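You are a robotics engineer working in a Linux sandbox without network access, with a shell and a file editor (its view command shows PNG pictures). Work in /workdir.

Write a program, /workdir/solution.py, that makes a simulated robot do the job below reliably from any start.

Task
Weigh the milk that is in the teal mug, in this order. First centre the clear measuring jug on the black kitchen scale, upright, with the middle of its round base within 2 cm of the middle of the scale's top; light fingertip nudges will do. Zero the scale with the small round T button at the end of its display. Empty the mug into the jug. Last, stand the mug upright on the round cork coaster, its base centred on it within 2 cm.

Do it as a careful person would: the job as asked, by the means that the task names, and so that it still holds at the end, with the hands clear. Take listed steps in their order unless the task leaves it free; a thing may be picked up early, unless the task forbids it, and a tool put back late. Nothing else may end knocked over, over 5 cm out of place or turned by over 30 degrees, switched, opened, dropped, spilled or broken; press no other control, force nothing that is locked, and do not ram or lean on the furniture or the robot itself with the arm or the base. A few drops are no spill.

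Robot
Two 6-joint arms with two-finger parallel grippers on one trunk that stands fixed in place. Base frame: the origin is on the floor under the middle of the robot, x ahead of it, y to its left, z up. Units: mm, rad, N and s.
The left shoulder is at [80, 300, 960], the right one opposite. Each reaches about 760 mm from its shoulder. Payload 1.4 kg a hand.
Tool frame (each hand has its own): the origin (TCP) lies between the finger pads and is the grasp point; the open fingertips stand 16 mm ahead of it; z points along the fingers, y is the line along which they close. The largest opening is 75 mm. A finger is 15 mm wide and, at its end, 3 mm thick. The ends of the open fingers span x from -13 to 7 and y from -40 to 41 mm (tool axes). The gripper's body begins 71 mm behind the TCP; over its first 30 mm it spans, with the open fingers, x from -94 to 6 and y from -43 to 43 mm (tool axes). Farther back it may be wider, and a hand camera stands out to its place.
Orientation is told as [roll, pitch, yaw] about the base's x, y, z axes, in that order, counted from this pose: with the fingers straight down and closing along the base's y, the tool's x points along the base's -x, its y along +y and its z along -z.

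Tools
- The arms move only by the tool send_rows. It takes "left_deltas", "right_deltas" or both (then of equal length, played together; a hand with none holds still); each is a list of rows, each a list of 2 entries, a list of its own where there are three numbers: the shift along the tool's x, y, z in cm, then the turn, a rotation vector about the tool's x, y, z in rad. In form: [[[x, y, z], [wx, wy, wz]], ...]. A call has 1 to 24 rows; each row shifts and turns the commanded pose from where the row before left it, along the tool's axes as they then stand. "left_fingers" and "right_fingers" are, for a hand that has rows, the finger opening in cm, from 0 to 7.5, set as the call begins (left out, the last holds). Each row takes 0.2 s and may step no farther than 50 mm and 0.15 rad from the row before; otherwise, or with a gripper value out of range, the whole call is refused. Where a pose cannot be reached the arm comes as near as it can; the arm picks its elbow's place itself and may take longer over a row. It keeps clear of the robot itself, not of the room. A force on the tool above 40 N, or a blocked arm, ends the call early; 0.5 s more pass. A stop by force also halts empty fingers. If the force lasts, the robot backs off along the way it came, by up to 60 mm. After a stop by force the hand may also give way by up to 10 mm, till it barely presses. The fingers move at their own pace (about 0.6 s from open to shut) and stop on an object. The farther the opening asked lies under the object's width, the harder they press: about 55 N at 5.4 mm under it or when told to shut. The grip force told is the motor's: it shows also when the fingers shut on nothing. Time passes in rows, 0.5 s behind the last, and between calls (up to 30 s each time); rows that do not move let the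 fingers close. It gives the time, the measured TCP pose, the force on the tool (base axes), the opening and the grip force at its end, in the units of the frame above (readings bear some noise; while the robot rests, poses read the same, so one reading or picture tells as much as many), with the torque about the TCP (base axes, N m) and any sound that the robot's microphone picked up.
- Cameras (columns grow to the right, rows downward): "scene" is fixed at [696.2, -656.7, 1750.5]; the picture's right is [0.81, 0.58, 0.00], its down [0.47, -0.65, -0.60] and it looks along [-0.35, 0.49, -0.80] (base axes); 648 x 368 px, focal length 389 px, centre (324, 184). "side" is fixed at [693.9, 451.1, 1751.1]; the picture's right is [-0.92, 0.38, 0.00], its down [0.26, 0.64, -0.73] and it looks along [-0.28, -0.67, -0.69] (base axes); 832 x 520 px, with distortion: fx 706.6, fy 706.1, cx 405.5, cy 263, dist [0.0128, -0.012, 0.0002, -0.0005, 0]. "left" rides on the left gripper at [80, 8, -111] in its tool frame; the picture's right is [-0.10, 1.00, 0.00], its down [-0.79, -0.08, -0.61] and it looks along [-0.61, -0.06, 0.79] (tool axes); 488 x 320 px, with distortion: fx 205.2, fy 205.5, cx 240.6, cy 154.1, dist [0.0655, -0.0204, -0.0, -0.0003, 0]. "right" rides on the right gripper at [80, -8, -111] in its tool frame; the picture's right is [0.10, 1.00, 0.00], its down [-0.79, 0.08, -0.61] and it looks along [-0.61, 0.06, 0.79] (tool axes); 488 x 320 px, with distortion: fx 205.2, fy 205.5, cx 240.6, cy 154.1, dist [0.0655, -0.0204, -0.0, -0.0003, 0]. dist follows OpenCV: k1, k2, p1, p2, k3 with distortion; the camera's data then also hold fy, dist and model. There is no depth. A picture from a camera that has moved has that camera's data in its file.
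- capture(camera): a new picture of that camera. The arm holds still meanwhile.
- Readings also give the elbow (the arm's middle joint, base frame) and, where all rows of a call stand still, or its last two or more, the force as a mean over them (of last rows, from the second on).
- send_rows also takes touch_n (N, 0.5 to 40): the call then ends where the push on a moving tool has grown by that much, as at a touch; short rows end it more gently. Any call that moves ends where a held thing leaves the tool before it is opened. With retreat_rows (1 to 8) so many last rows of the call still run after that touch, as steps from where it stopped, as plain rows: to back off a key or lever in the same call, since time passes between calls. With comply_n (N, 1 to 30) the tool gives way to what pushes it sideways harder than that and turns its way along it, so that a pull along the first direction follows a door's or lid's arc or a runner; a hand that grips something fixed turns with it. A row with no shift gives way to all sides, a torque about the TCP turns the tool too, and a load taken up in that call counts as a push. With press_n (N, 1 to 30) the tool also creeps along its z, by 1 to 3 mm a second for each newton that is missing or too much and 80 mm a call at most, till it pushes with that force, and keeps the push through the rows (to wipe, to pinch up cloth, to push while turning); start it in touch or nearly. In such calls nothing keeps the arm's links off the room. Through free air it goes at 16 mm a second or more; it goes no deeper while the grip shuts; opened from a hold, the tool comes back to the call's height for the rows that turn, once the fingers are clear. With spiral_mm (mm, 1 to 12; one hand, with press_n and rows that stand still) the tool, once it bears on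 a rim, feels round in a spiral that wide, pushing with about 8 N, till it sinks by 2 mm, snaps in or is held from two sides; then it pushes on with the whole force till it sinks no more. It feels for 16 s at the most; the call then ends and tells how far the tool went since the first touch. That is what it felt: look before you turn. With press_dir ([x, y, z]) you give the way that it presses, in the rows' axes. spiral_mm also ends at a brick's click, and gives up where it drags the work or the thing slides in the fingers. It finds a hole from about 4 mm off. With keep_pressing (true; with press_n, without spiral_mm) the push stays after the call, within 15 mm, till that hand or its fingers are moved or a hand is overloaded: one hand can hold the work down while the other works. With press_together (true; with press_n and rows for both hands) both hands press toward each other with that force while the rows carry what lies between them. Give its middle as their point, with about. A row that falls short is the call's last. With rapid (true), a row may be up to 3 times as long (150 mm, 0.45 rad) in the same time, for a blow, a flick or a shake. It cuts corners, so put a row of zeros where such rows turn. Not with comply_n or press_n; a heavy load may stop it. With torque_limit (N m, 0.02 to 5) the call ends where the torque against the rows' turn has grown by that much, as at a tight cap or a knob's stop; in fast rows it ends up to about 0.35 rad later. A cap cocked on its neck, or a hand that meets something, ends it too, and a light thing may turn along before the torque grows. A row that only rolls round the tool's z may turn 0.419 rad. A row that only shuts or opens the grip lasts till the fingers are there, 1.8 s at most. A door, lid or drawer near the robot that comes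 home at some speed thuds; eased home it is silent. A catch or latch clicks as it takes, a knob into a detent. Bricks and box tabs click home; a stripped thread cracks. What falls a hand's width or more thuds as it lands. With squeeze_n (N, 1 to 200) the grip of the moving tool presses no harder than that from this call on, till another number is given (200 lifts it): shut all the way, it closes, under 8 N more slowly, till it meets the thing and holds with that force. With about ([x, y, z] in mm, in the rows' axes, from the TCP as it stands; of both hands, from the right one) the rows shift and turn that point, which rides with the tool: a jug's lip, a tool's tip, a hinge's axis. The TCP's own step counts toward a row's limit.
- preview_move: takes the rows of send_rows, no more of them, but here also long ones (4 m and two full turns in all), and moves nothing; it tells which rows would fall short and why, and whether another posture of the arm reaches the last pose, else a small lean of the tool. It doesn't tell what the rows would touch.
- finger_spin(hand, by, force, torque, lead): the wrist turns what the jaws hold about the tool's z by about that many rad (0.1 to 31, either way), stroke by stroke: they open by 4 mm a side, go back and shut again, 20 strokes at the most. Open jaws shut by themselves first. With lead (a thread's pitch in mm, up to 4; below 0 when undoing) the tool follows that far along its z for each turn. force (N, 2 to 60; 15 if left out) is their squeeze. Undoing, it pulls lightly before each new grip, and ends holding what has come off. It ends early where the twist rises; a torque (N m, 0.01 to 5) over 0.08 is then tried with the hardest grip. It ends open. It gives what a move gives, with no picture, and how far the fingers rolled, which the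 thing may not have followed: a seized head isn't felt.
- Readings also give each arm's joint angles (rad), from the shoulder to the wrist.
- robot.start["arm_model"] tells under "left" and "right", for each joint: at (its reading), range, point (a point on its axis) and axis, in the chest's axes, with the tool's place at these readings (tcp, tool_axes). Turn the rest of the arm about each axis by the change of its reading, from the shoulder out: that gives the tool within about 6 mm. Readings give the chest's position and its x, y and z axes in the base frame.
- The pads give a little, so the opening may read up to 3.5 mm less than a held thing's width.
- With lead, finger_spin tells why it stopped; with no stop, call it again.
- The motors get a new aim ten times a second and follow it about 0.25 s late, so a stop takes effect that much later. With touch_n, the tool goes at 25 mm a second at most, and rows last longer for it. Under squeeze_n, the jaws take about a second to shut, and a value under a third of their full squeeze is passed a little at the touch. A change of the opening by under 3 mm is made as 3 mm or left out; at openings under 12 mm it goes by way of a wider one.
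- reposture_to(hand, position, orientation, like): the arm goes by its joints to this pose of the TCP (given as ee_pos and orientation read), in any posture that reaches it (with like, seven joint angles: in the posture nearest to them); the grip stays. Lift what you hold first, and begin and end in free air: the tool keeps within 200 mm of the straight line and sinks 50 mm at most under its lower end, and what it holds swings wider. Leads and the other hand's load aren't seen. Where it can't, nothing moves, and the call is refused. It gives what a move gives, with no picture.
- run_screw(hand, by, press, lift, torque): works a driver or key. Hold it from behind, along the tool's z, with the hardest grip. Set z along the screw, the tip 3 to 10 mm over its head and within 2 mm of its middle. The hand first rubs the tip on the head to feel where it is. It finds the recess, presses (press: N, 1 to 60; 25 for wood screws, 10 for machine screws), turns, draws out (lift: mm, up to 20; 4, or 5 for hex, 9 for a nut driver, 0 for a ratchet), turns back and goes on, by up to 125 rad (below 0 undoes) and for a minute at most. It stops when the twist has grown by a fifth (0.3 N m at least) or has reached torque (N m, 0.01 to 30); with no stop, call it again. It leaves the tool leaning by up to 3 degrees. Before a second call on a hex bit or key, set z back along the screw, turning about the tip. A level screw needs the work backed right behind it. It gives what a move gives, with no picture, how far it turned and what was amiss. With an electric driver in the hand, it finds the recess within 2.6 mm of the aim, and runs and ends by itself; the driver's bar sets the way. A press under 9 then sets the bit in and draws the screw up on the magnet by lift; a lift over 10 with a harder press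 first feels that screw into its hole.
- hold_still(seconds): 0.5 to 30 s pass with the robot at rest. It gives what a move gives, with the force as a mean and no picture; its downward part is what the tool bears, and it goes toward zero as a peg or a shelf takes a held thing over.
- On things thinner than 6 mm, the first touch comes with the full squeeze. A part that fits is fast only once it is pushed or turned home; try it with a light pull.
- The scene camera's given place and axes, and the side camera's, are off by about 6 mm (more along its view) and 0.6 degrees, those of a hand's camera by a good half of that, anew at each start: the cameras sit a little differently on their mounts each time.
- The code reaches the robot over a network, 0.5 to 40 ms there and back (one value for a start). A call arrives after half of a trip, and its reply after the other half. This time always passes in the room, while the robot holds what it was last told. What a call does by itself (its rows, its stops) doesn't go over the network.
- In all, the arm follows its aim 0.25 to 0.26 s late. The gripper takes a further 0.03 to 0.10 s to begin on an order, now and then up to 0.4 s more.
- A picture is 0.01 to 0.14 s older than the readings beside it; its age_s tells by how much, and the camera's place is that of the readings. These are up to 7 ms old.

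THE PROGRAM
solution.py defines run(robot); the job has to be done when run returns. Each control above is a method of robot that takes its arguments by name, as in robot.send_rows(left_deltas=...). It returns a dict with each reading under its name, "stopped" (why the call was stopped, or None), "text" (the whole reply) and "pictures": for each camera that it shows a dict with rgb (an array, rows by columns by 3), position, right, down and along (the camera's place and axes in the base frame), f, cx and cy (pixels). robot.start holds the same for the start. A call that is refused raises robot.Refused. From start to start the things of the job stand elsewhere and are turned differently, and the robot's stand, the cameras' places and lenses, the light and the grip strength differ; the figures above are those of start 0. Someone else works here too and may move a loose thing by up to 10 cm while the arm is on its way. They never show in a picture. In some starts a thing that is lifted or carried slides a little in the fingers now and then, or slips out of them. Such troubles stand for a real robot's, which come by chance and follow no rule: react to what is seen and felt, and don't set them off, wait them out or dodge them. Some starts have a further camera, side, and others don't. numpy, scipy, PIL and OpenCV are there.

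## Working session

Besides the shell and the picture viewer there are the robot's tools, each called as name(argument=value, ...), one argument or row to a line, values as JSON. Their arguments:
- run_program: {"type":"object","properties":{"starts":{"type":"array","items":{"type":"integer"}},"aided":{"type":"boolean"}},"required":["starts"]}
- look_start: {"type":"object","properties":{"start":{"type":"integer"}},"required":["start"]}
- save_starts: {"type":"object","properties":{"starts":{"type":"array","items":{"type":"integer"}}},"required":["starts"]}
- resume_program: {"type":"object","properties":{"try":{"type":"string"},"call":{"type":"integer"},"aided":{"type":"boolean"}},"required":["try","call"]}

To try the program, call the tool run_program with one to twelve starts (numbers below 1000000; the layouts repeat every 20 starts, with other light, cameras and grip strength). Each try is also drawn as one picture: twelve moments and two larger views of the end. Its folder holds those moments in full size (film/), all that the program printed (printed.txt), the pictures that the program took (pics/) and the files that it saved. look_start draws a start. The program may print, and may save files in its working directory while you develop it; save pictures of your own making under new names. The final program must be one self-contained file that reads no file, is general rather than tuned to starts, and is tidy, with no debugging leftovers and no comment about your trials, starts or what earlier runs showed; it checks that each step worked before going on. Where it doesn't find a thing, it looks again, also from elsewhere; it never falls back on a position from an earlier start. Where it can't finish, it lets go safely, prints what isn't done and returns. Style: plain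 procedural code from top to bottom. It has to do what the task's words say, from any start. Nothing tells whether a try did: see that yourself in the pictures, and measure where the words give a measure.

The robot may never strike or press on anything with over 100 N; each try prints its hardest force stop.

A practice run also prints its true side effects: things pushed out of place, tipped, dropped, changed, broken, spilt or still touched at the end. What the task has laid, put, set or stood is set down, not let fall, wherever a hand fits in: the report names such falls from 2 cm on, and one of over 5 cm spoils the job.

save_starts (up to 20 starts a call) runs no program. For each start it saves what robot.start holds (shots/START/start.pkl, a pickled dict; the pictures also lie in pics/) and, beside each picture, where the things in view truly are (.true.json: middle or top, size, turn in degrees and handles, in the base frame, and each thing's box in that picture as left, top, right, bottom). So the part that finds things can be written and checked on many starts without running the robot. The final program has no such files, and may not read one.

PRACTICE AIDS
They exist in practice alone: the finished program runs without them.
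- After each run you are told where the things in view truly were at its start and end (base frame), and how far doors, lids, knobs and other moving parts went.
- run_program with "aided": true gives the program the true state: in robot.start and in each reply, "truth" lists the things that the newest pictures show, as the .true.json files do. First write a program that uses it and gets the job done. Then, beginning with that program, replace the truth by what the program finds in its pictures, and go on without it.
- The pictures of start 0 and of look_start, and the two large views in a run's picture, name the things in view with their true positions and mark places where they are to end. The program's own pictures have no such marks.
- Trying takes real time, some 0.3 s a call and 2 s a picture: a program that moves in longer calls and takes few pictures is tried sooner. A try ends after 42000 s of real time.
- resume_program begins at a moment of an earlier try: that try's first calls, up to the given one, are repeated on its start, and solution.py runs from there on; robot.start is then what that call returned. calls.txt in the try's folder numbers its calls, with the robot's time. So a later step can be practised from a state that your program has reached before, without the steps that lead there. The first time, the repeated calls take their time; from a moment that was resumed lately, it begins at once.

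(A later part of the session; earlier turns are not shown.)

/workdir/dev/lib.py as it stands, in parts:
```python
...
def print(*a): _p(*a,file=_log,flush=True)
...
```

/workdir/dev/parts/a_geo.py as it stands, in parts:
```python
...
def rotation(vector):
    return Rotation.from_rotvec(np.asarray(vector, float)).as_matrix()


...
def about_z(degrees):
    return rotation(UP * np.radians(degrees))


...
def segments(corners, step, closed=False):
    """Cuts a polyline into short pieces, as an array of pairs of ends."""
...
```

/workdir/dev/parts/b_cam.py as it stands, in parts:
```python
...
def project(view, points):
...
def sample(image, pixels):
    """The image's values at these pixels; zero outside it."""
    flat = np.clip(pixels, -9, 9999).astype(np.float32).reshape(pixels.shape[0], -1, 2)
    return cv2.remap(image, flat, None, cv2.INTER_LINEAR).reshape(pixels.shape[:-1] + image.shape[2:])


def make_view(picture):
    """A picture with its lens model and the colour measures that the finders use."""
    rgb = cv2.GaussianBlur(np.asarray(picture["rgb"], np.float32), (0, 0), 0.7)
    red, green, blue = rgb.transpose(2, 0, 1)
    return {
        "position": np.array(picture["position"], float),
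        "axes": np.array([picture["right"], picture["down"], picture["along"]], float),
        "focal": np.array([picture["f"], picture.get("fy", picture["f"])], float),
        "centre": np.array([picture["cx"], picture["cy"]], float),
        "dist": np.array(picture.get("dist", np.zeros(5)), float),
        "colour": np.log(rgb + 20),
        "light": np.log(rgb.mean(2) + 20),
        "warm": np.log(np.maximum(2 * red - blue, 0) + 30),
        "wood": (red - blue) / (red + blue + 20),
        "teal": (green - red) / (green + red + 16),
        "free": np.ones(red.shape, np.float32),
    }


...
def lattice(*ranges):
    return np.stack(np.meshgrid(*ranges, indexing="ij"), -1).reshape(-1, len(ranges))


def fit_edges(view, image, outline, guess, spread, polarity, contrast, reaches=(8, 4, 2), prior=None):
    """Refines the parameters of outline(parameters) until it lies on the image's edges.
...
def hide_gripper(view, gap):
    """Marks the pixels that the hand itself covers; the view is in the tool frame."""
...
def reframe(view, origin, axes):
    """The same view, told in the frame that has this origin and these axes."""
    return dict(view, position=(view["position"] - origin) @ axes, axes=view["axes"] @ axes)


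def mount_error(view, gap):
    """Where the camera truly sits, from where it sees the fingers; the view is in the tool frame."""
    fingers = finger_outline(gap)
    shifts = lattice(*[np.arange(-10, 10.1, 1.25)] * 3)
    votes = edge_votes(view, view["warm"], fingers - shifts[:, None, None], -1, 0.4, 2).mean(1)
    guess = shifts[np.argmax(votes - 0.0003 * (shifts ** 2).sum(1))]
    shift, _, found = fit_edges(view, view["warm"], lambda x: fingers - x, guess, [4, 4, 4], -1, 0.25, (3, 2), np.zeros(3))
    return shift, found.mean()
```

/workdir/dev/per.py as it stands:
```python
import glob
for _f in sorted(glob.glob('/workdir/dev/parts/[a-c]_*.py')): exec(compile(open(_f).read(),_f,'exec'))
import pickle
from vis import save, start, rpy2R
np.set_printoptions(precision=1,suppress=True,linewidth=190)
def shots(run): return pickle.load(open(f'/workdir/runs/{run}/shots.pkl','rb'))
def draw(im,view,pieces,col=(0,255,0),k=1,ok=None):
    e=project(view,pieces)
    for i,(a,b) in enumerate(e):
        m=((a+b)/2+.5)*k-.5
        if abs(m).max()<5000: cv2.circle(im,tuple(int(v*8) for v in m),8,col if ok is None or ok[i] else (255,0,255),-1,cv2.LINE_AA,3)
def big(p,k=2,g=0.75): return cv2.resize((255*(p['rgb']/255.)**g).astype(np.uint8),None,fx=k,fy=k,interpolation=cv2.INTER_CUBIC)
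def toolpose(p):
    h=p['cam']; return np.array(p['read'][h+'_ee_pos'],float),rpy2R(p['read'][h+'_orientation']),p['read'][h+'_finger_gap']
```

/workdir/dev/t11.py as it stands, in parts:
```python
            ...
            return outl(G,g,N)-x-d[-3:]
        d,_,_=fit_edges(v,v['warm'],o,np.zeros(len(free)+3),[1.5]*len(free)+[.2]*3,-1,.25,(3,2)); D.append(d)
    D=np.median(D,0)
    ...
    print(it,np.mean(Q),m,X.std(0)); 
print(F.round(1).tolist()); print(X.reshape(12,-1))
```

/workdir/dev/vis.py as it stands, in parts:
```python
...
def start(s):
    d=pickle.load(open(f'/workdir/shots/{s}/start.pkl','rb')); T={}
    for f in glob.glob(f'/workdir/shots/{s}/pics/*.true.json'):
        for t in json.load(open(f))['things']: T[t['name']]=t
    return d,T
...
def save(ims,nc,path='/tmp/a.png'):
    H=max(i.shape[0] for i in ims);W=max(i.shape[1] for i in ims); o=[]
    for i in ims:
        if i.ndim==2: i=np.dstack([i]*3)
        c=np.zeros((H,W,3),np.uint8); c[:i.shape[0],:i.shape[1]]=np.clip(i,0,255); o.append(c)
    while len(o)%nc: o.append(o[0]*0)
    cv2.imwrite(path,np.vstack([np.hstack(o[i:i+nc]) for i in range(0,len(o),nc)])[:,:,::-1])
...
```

```bash
cd /workdir/dev; cat > parts/c_find.py <<'E'

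# ---------------------------------------------------------------- finding things
# A pose is [x, y, yaw, height error, tilt about x, tilt about y]. The last three stand for the
# error in the camera's own pose, which turns about view["pivot"].

def placed(view, pose, points):
    """Points of a thing with this pose, where the view's camera data put them."""
    tilt = rotation(np.radians([pose[4], pose[5], 0]))
    upright = points @ about_z(pose[2]).T + [pose[0], pose[1], COUNTER + pose[3]]
    return (upright - view["pivot"]) @ tilt.T + view["pivot"]


def seen_from(view, pose):
    """The view, told in the frame of a thing with this pose."""
    axes = rotation(np.radians([pose[4], pose[5], 0])) @ about_z(pose[2])
    return reframe(view, placed(view, pose, np.zeros(3)), axes)


def pose_spread(view, yaw):
    return [40, 40, yaw, view["slack"][0], view["slack"][1], view["slack"][1]]


def top_view(view, name, xs, ys, height):
    x, y = np.meshgrid(xs, ys, indexing="ij")
    return sample(view[name], project(view, np.stack([x, y, np.full_like(x, height)], -1)))


def search_area(near, reach, step):
    """Grid lines over the counter: round a place, or over all that the arms can reach."""
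    if near is None:
        return np.arange(320.0, 830, step), np.arange(-680.0, 420, step)
    return [c + np.arange(-reach, reach + 1.0, step) for c in near[:2]]


def scale_outline(camera):
    """The edges of the scale's top and of its display, and their polarities."""
    hx, hy = np.array(SCALE_HALF) - SCALE_CORNER
    corners = [arc([x * hx, y * hy, SCALE_TOP], SCALE_CORNER, 3, 90 * i, 90 * i + 90)
               for i, (x, y) in enumerate([(1, 1), (-1, 1), (-1, -1), (1, -1)])]
    plate = segments(np.vstack([np.vstack([c[:, 0], c[-1:, 1]]) for c in corners]), 9, closed=True)
    outward = np.cross(plate[:, 1] - plate[:, 0], UP)
    plate[((camera - plate[:, 0]) * outward).sum(1) > 0, :, 2] -= 5
    box = np.array([(1, 1), (-1, 1), (-1, -1), (1, -1)]) * DISPLAY_HALF + DISPLAY
    display = segments(np.c_[box, np.full(4, SCALE_TOP)], 4.5, closed=True)
    return np.vstack([plate, display]), np.r_[np.ones(len(plate)), -np.ones(len(display))]


def find_scale(view, near=None):
    """The scale's pose: a grey plate on wood, with a bright display at one end."""
    xs, ys = search_area(near, 280, 4)
    free = top_view(view, "free", xs, ys, COUNTER + SCALE_TOP)
    wood = top_view(view, "wood", xs, ys, COUNTER + SCALE_TOP)
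    light = top_view(view, "light", xs, ys, COUNTER + SCALE_TOP)
    grey = free * np.clip(1 - wood / (0.55 * np.percentile(wood[free > 0.9], 70, method="higher")), -0.5, 0.5) * 2
    bright = free * np.clip(light - cv2.blur(light * free, (15, 15)) / (cv2.blur(free, (15, 15)) + 1e-3), -0.5, 0.5) * 2
    grid = lattice(*[np.arange(-160.0, 161, 4)] * 2)
    found = []
    for yaw in range(-180, 180, 5):
        local = grid @ about_z(yaw)[:2, :2]
        score = 0
        for image, centre, half, band in ((grey, (0, 0), SCALE_HALF, 24), (0.6 * bright, DISPLAY, DISPLAY_HALF, 10)):
            beyond = (np.abs(local - centre) - half).max(1).reshape(81, 81)
            inside, outside = beyond < 0, (beyond > 0) & (beyond < band)
            kernel = inside / inside.sum() - outside / outside.sum()
            score = score + cv2.filter2D(image, -1, kernel, borderType=cv2.BORDER_CONSTANT)
        i, j = np.unravel_index(np.argmax(score), score.shape)
        found.append((score[i, j], xs[i], ys[j], yaw))
    _, x, y, yaw = max(found)
    return fit_scale(view, [x, y, yaw, 0, 0, 0])


def fit_scale(view, guess, reaches=(8, 4, 2)):
    pieces, polarity = scale_outline(seen_from(view, guess)["position"])
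    pose, seen, found = fit_edges(view, view["warm"], lambda x: placed(view, x, pieces), guess,
                                  pose_spread(view, 10), polarity, 0.15, reaches, np.r_[guess[:3], 0, 0, 0])
    return pose, found[polarity > 0].mean(), found[polarity < 0].mean()

E
cat >> per.py <<'E'
_cal={}
def hv(p,key=None):
    "calibrated view of a recorded picture"
    v=make_view(p)
    if p.get('cam') in('left','right'):
        P,R,g=toolpose(p); t=reframe(v,P,R); k=(key,p['cam'])
        if k not in _cal or key is None: _cal[k]=mount_error(t,g)[0]
        t['position']=t['position']+_cal[k]; hide_gripper(t,g)
        v.update(position=v['position']+R@_cal[k],free=t['free'],pivot=P,slack=(7,3.5))
    else: v.update(pivot=v['position'],slack=(6,0.6))
    return v
E
cat > t13.py <<'E'
from per import *
import time
t=time.time()
for s in range(40):
    d,T=start(s); o=[]
    for c in('scene','side'):
        v=hv(d['pictures'][c]); x,a,b=find_scale(v); e=x.copy(); e[:2]-=T['kitchen scale']['centre'][:2]; o.append(f'{e} {a:.2f} {b:.2f}')
    print(s,*o)
print(time.time()-t)
ims=[]
for s in (0,1,2,3,5,6,7,8,10,11,15,19):
    o=[]
    for p in shots(f'006_start{s}'):
        v=hv(p,s)
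        if p['tag'] in('L1','R2'):
            c=np.array(p['truth']['kitchen scale']['centre']); x,a,b=find_scale(v,c); e=x.copy(); e[:2]-=c[:2]; o.append(f'{e} {a:.2f} {b:.2f}')
            if s in(0,6,19):
                im=big(p,3); draw(im,v,placed(v,x,scale_outline(seen_from(v,x)['position'])[0]),k=3); ims.append(im[::-1,::-1][250:750,400:1050])
    print(s,*o)
save(ims,3)
E
python t13.py
```

```text
0 [ 15.5 -35.1  -2.4   6.7   1.8   0.2] 0.70 1.00 [22.5  6.5  0.5  4.   0.1  0.8] 0.87 0.97
1 [39.5 -4.1 -1.5  7.4 -0.1  1.2] 0.79 0.57 [ 33.7 -25.9  -0.6  -3.6   1.5   1.3] 0.54 1.00
2 [21.4 -9.   0.2  1.1 -0.1  0.6] 0.83 0.93 [10.2 19.7  0.8  1.4 -1.1  0.4] 0.71 0.70
3 [216.7 -79.4  98.6  -1.3  -0.1  -0.1] 0.08 0.23 [ 24.1 -16.6  -0.1  -2.7   0.9   1.1] 0.79 1.00
4 [11.6 -6.  -1.6  3.1 -0.1  0.7] 0.90 1.00 [13.4  8.3  0.7 -3.4 -0.1  0.8] 0.81 1.00
5 [-66.   -2.5  -0.4   0.8  -0.1   0.2] 0.30 0.35 [ 34.3 -12.1  -0.5   3.8   0.6   1.9] 0.65 1.00
6 [28.7  3.9 -0.2  3.  -0.5  1.5] 0.90 1.00 [13.3  8.2  0.3  1.  -0.5  0.5] 0.80 0.85
7 [ 18.9 -28.2  -2.4   9.2   1.1   0.8] 0.76 1.00 [45.4 -4.6 -0.1  3.1 -0.2  1.1] 0.87 0.88
8 [ 19.6 -33.2  -0.9  -3.9   1.3   1.4] 0.75 1.00 [49.2 -9.4  0.3  4.4 -0.3  1.5] 0.87 0.85
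9 [30.3 -2.3 -1.   8.2  0.1  1.4] 0.89 0.97 [ 3.5 20.7  0.2  3.2 -0.5  0.4] 0.75 0.78
10 [38.2 -7.4  0.4  9.  -0.1  1.9] 0.82 0.90 [19.8 20.5  0.2  5.  -0.1  0.9] 0.83 1.00
11 [ 227.5 -101.8  112.2   -0.4   -0.     0. ] 0.11 0.28 [19.5 -2.3 -0.2 -8.7 -0.7  1.3] 0.83 1.00
12 [ 30.  -10.2   0.    3.7  -0.5   1.2] 0.85 1.00 [ 300.8 -192.8  -60.4   -0.7    0.1   -0. ] 0.15 0.30
13 [33.  -7.4 -0.8  7.7  0.6  1.4] 0.81 1.00 [10.7 19.   0.6 -0.  -0.2  0.2] 0.89 0.70
14 [ 29.4 -17.3  -1.3   3.8  -0.    0.8] 0.76 0.95 [25.2 10.7  0.4  6.4 -0.2  1.6] 0.74 0.97
15 [  36.7    2.4 -180.6   12.1    0.3    2. ] 0.65 0.53 [54.7  2.6 -0.   3.3 -0.5  1.4] 0.92 0.75
16 [ 16.7 -18.1  -0.7   4.6  -0.1   1.2] 0.88 1.00 [ 33.6 -24.9  -0.7   2.6   0.1   1.1] 0.77 0.97
17 [ 3.7 -5.8 -0.6 -0.4 -0.5  0.4] 0.88 1.00 [36.2 -2.2 -0.4  1.7  0.4  1.7] 0.79 1.00
18 [ 14.8 -11.5  -1.2   6.5   0.3   0.6] 0.82 1.00 [29.6 -6.7 -0.   4.7  0.6  1.5] 0.85 1.00
19 [ 39.5 -20.4  -0.7   9.    0.5   1.2] 0.79 0.78 [ 7.6 23.4 -0.   1.2 -0.6  0.1] 0.77 0.65
20 [21.1  3.9  0.2  1.2 -0.7  0.7] 0.89 0.95 [20.1  6.5 -0.   4.4  0.   1.1] 0.86 1.00
21 [27.8 10.1  0.7  1.2 -1.1  1.4] 0.82 0.82 [ 9.   2.5  0.4 -2.2 -0.2  0.5] 0.65 1.00
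22 [ 11.5 -43.1  -0.8   9.    0.7   0.6] 0.82 0.72 [14.7  3.4 -0.1  3.   0.1  1.3] 0.79 1.00
23 [-12.7 -23.2  -0.4  -4.9   0.9  -0.4] 0.87 1.00 [  40.1  -10.3 -179.4    9.4    0.4    2.1] 0.56 0.53
24 [ 18.9 -19.6  -1.6   0.8   0.6   0.4] 0.81 0.97 [ 6.7 27.6  0.6 -1.2 -1.2 -0.2] 0.81 0.65
25 [ 23.2 -31.2  -2.    7.6   1.2   0.4] 0.64 1.00 [ 27.6 -13.4  -0.1   1.2   0.8   1.4] 0.76 1.00
26 [21.3  5.3 -0.   4.9 -0.8  1.5] 0.81 0.93 [ 49.4 -11.5  -0.2   3.9  -0.4   1.5] 0.90 0.97
27 [  6.8 -27.3   0.5  -7.5   0.7   0.4] 0.93 1.00 [-245.2 -316.5  105.5    2.2    0.3    0.5] 0.19 0.28
28 [13.6 -5.3 -1.5  2.9  0.1  0.7] 0.87 0.97 [22.4 -1.5 -0.4  0.1  0.7  1.5] 0.82 1.00
29 [ 13.7 -20.   -2.1   5.3   1.1   0.7] 0.79 1.00 [30.6 -7.6 -0.3  3.3  0.5  1.6] 0.85 1.00
30 [38.  -7.4  0.7  4.7 -0.9  1.9] 0.76 1.00 [-19.6   9.1   0.4 -10.5  -0.4  -1.1] 0.82 1.00
31 [ 20.3  -5.2 177.9   4.8   0.1   0.6] 0.44 0.57 [15.4  7.2  0.1 -4.3 -0.3  1. ] 0.93 1.00
32 [ 23.3 -41.1  -0.9   3.8   1.1   0.2] 0.74 0.95 [ 2.2 22.6  0.4 11.1 -0.2 -0.3] 0.90 0.85
33 [ 9.5 -4.1 -0.2  3.1 -0.2  0.4] 0.89 1.00 [13.5  5.3 -0.2  2.5  0.1  0.9] 0.83 1.00
34 [-17.4   2.2  -0.4  -3.1   0.3  -0. ] 0.81 0.95 [24.   9.5  0.7 -8.1 -1.   1.5] 0.80 0.88
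35 [  5.1 -18.4  -1.8   4.8   0.9   0.5] 0.80 1.00 [27.6 -4.2 -0.3  1.6  0.5  1.6] 0.75 1.00
36 [ 28.1 -20.8  -1.2   8.1   0.7   1. ] 0.86 1.00 [ 7.3 -4.4 -0.  -9.  -0.1  0.6] 0.90 1.00
37 [ 30.3 -26.2  -2.1   0.9   0.4   0.5] 0.79 0.93 [ 27.9 -37.8  -0.8  -5.1   1.6   0.9] 0.65 1.00
38 [36.5 -5.2  0.6  2.  -0.7  0.9] 0.79 0.93 [12.8 13.8  0.3  2.9 -0.7  0.5] 0.82 0.85
39 [ 5.1 -8.8 -0.3 -1.8 -0.4  0.2] 0.83 1.00 [28.   9.5  0.   5.  -0.   1.6] 0.71 1.00
24.777082920074463
0 [  3.1 -21.2  -1.5  -3.3  -1.9  -3. ] 0.64 0.78 [12.1  5.5 -0.6 -0.3 -1.1 -0.9] 0.51 0.93
1 [  8.1 -13.    0.3  -5.3  -2.6  -0.7] 0.57 0.85 [ 4.2 17.8  2.7  2.4 -0.5 -0.4] 0.56 0.88
2 [  5.7 -23.6  -2.7  -4.1  -1.5  -2.8] 0.61 0.80 [ 5.8 20.7  2.5  2.5 -1.1 -3.6] 0.52 0.90
3 [  6.2 -12.3  -1.7  -4.3   1.9  -0.4] 0.62 0.93 [ 9.2  7.3  0.5 -1.3 -4.4  0.5] 0.48 0.50
5 [ 0.6  5.2  5.  -9.4 -0.5 -0.1] 0.55 0.42 [12.6 -4.7 -3.9 -1.5 -0.1  1.1] 0.48 0.72
6 [  2.2 -15.9  -3.7  -5.8   0.3   1.8] 0.69 1.00 [ 3.1 -8.5 -2.5  5.9 -1.2  3.5] 0.57 1.00
7 [  8.  -16.6   0.    3.2  -2.   -3.2] 0.56 0.80 [10.6  4.8 -2.5  4.8 -0.3 -2.2] 0.52 0.97
8 [ 9.4 -8.2  1.2 -5.6 -4.9  0.7] 0.55 0.80 [ 7.9  3.2 -0.4  1.3 -0.9  1.4] 0.50 0.75
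10 [11.4 -2.8  0.6 -5.6  1.   2.3] 0.60 0.97 [ 1.7 -3.9 -1.5  8.1 -2.5  1.9] 0.46 1.00
11 [  6.1 -16.6  -1.8  -4.7  -1.1  -0.9] 0.56 0.85 [12.1  4.4 -1.6 -1.2  0.6 -0.1] 0.49 0.38
15 [ 9.3 -8.   0.  -0.6  1.2 -0.8] 0.56 0.93 [12.3 -3.1 -2.2 -2.8 -1.1  1.1] 0.45 0.88
19 [  6.3 -10.8  -1.8  -4.5   0.6   1. ] 0.58 0.93 [ 1.  -5.2 -0.1 11.3 -2.4  2.2] 0.43 1.00
```

View /tmp/a.png

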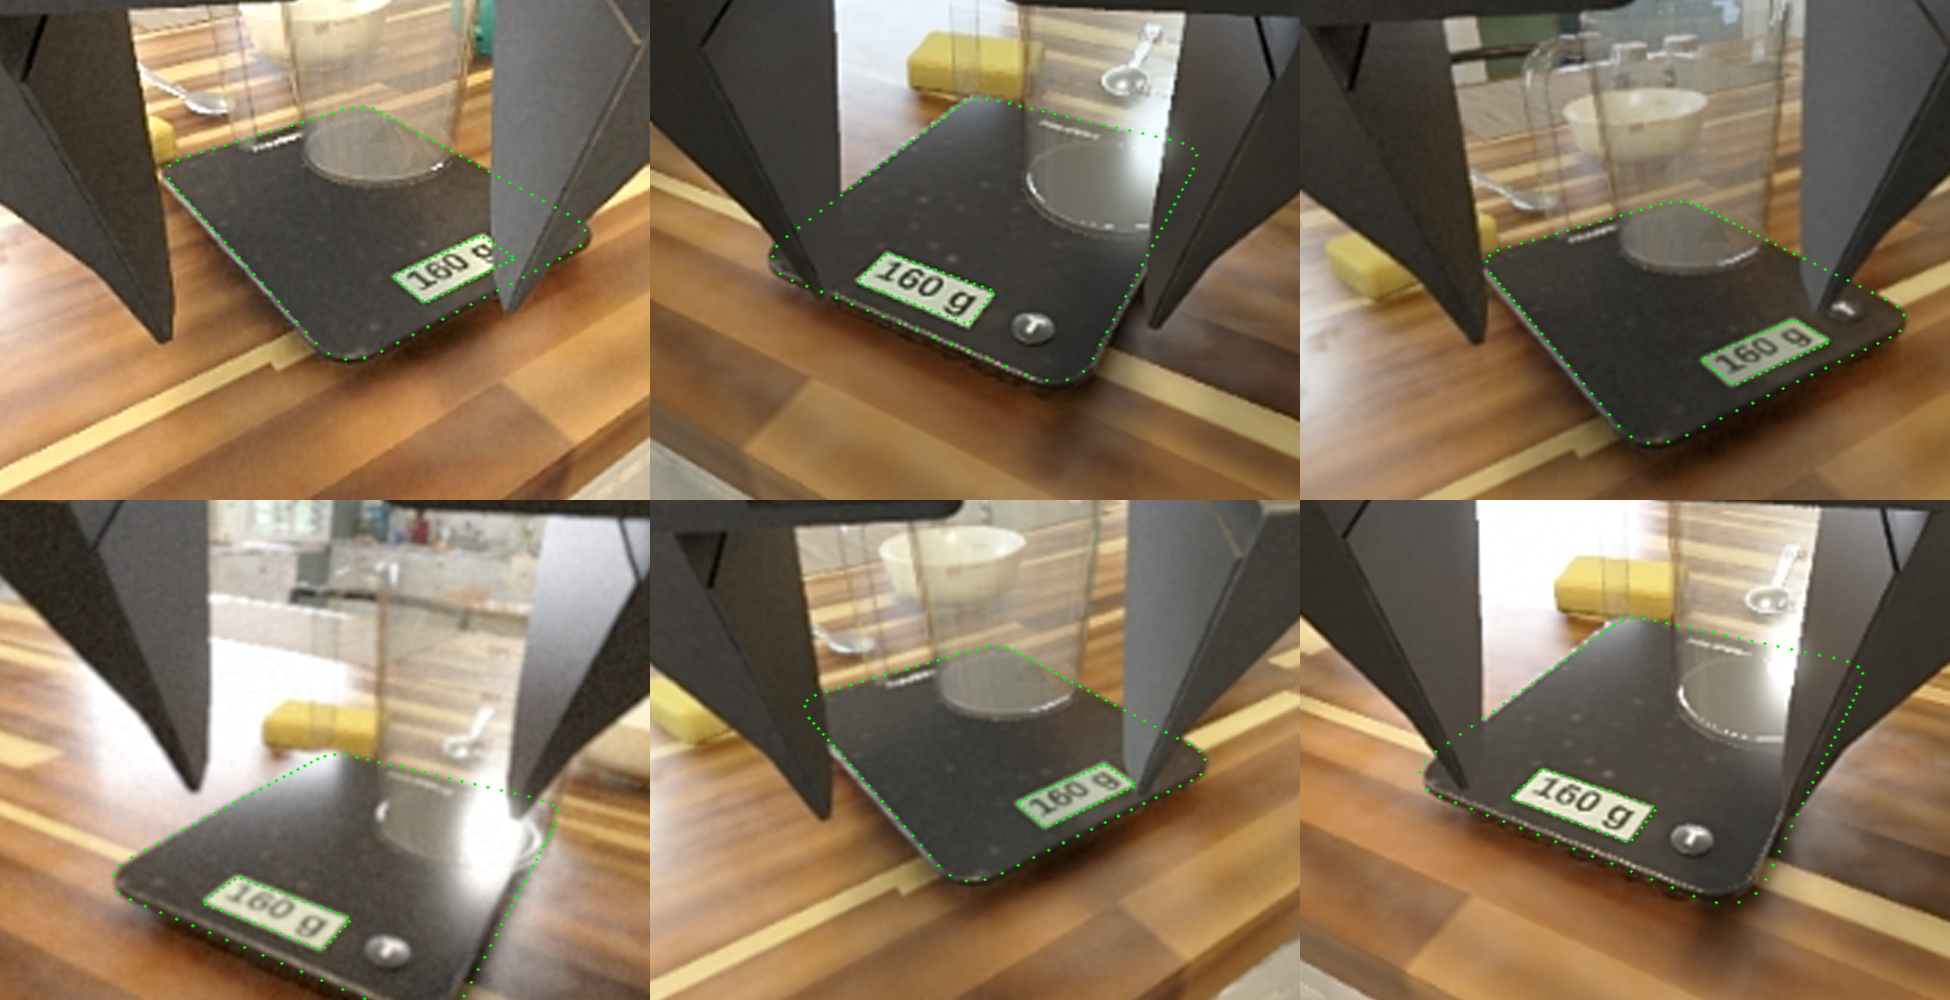

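```bash
cd /workdir/dev; python - <<'E'
s=open('parts/b_cam.py').read()
s=s.replace('''    red, green, blue = rgb.transpose(2, 0, 1)
''','''    rgb *= 130 / np.percentile(rgb, 65)
    red, green, blue = rgb.transpose(2, 0, 1)
''')
s=s.replace('"colour": np.log(rgb + 20)','"colour": rgb').replace('"light": np.log(rgb.mean(2) + 20)','"light": rgb.mean(2)').replace('"warm": np.log(np.maximum(2 * red - blue, 0) + 30)','"warm": 1.5 * red - 0.5 * blue')
s=s.replace('-1, 0.4, 2)','-1, 40, 2)').replace('-1, 0.25, (3, 2)','-1, 25, (3, 2)')
open('parts/b_cam.py','w').write(s)
s=open('parts/c_find.py').read()
s=s.replace('light = top_view(view, "light", xs, ys, COUNTER + SCALE_TOP)','light = np.log(top_view(view, "light", xs, ys, COUNTER + SCALE_TOP) + 20)').replace('polarity, 0.15,','polarity, 15,').replace('2] -= 5','2] -= NEAR')
s+='NEAR=3\n'
open('parts/c_find.py','w').write(s)
E
sed -i 's/-1,.25,(3,2)/-1,25,(3,2)/; s/^F=np.array.*/F=np.array(FINGER,float)/; s/; print(X.reshape(12,-1))//' t11.py; python t11.py
cat > t14.py <<'E'
from per import *
# mean rectified top view, aligned on the display only, to read off the scale's true geometry
acc={}
for s in range(40):
    d,T=start(s); c=np.array(T['kitchen scale']['centre'])
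    for cam in('side','scene'):
        v=hv(d['pictures'][cam]); v['slack']=(1,.02); x,a,b=fit_scale(v,[c[0],c[1],0,0,0,0])
        if a<.6 or b<.8: continue
        t=seen_from(v,x); t['colour']=np.asarray(d['pictures'][cam]['rgb'],np.float32)
        im=top_view(t,'colour',np.arange(-130,130,.33),np.arange(-105,105,.33),18.)
        acc.setdefault(cam,[]).append(im)
for s in (0,1,2,3,5,6,7,8,10,11,15,19):
    for p in shots(f'006_start{s}'):
        v=hv(p,s)
        if p['tag'] in('L1','R2'):
            c=np.array(p['truth']['kitchen scale']['centre']); x,a,b=find_scale(v,c); e=x.copy(); e[:2]-=c[:2]; print(e,end=' ')
            acc.setdefault(p['tag'],[]).append(top_view(seen_from(v,x),'colour',np.arange(-130,130,.33),np.arange(-105,105,.33),18.))
    print()
ims=[]
for k,a in acc.items():
    im=np.clip(255*(np.median(a,0)/255)**.7,0,255).astype(np.uint8); print(k,len(a))
    for x in range(-130,130,10):
        for y in range(-100,105,10): cv2.circle(im,(int((y+105)/.33),int((x+130)/.33)),1,(0,255,0),-1)
    ims.append(im[::-1,::-1])
save(ims,3 if 0 else 2)
E
python t14.py
```

```text
0 0.8195199275362319 [-0.5  0.1 -0.4] [3.1 2.3 2.6]
1 0.8226902173913043 [-0.3  0.1 -0.1] [3.1 2.3 2.6]
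2 0.8222373188405797 [-0.1  0.1 -0. ] [3.1 2.3 2.6]
3 0.8235960144927535 [-0.1  0.1 -0.1] [3.1 2.3 2.7]
4 0.8245018115942028 [-0.1  0.1  0. ] [3.1 2.3 2.6]
[[-58.6, 4.0, -38.8], [-11.6, -1.1, 1.2], [3.4, -0.1, 15.0], [5.4, 2.7, 14.2], [7.4, 6.4, -15.8], [7.4, 13.9, -33.8], [7.4, 22.1, -53.8]]
[  2.6 -20.   -1.9   1.2  -1.6  -2.6] [11.9  3.6 -1.3 -1.6 -0.3 -1.1] 
[  6.2 -11.4   0.    0.   -2.2  -0.5] [ 4.4 15.7  2.1  0.9  0.4 -0.6] 
[  3.9 -21.9  -2.7   0.3  -1.1  -2.7] [ 5.3 18.7  1.9  3.2 -0.6 -3.5] 
[  4.4 -10.5  -2.2   0.7   2.2  -0.1] [ 8.2  4.   0.2 -0.7 -3.5  0.4] 
[-8.4 25.5  7.3  3.4 -2.5  1.6] [12.7 -7.4 -4.5 -3.2  0.9  0.8] 
[  0.2 -14.1  -3.9  -1.3   0.7   1.9] [ 0.5 -9.7 -2.  10.3 -1.6  3.8] 
[  6.2 -14.4  -0.    7.1  -1.9  -3. ] [11.4  3.6  3.8 -7.7  6.2 -3.1] 
[ 7.2 -6.8  0.9 -0.4 -4.6  1.1] [ 9.2  0.1 -1.  -2.7  0.6  1. ] 
[-12.4  24.7   4.2   4.4  -1.7   2.8] [ 1.  -6.  -1.8 10.8 -2.5  2.2] 
[  3.8 -14.   -1.7  -0.2  -1.   -0.7] [10.6  2.8 -2.2 -1.5  1.1 -0.4] 
[ 7.5 -6.2 -0.7  4.2  1.5 -0.4] [11.6 -4.8 -2.5 -2.3 -0.7  1. ] 
[ 3.7 -9.2 -2.3  1.1  1.1  1.3] [ 9.4  3.9  0.8 -0.4 -2.3  0.8] 
side 17
scene 25
L1 12
R2 12
```

View /tmp/a.png

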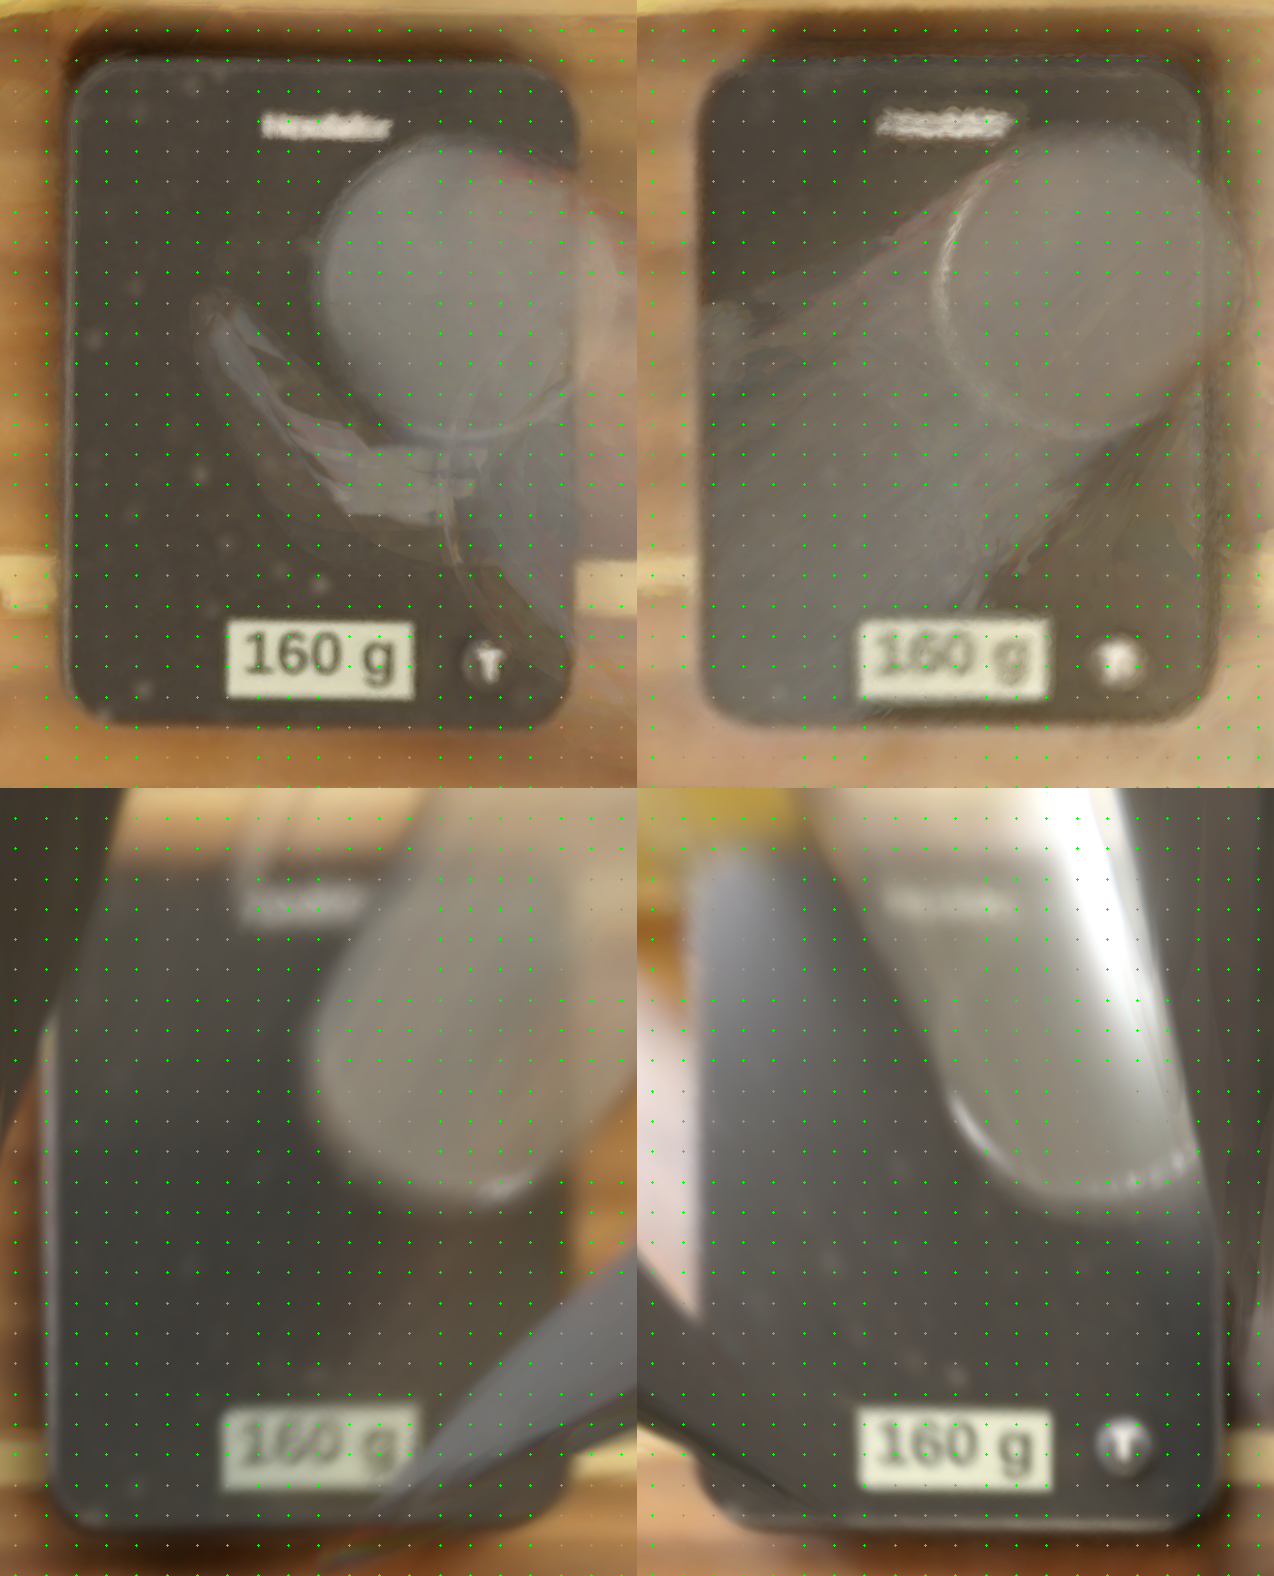

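```bash
cd /workdir/dev; cat > t15.py <<'E'
from per import *
ims=[]
for s in (0,1,2,8,11,19):
    sh=shots(f'006_start{s}'); c=np.array(sh[0]['truth']['kitchen scale']['centre'])
    x,a,b=find_scale(hv(sh[0],s),c)
    p=sh[2]; v=hv(p,s); t=seen_from(v,x); t['position']=t['position']-[0,0,18]
    Y,Z=np.meshgrid(np.arange(70,-125,-.33),np.arange(165,-10,-.33))
    im=sample(np.asarray(p['rgb'],np.float32),project(t,np.stack([0*Y+38,Y,Z],-1)))
    im=np.clip(im+2.0*(cv2.GaussianBlur(im,(0,0),1.5)-cv2.GaussianBlur(im,(0,0),10)),0,255).astype(np.uint8)
    for y in range(-118,70,10):
        for z in range(0,165,10): cv2.circle(im,(int((70-y)/.33),int((165-z)/.33)),2 if y==-48 or z==0 else 1,(0,255,0),-1)
    ims.append(im)
save(ims,3)
E
python t15.py
```

```text
(no output)
```

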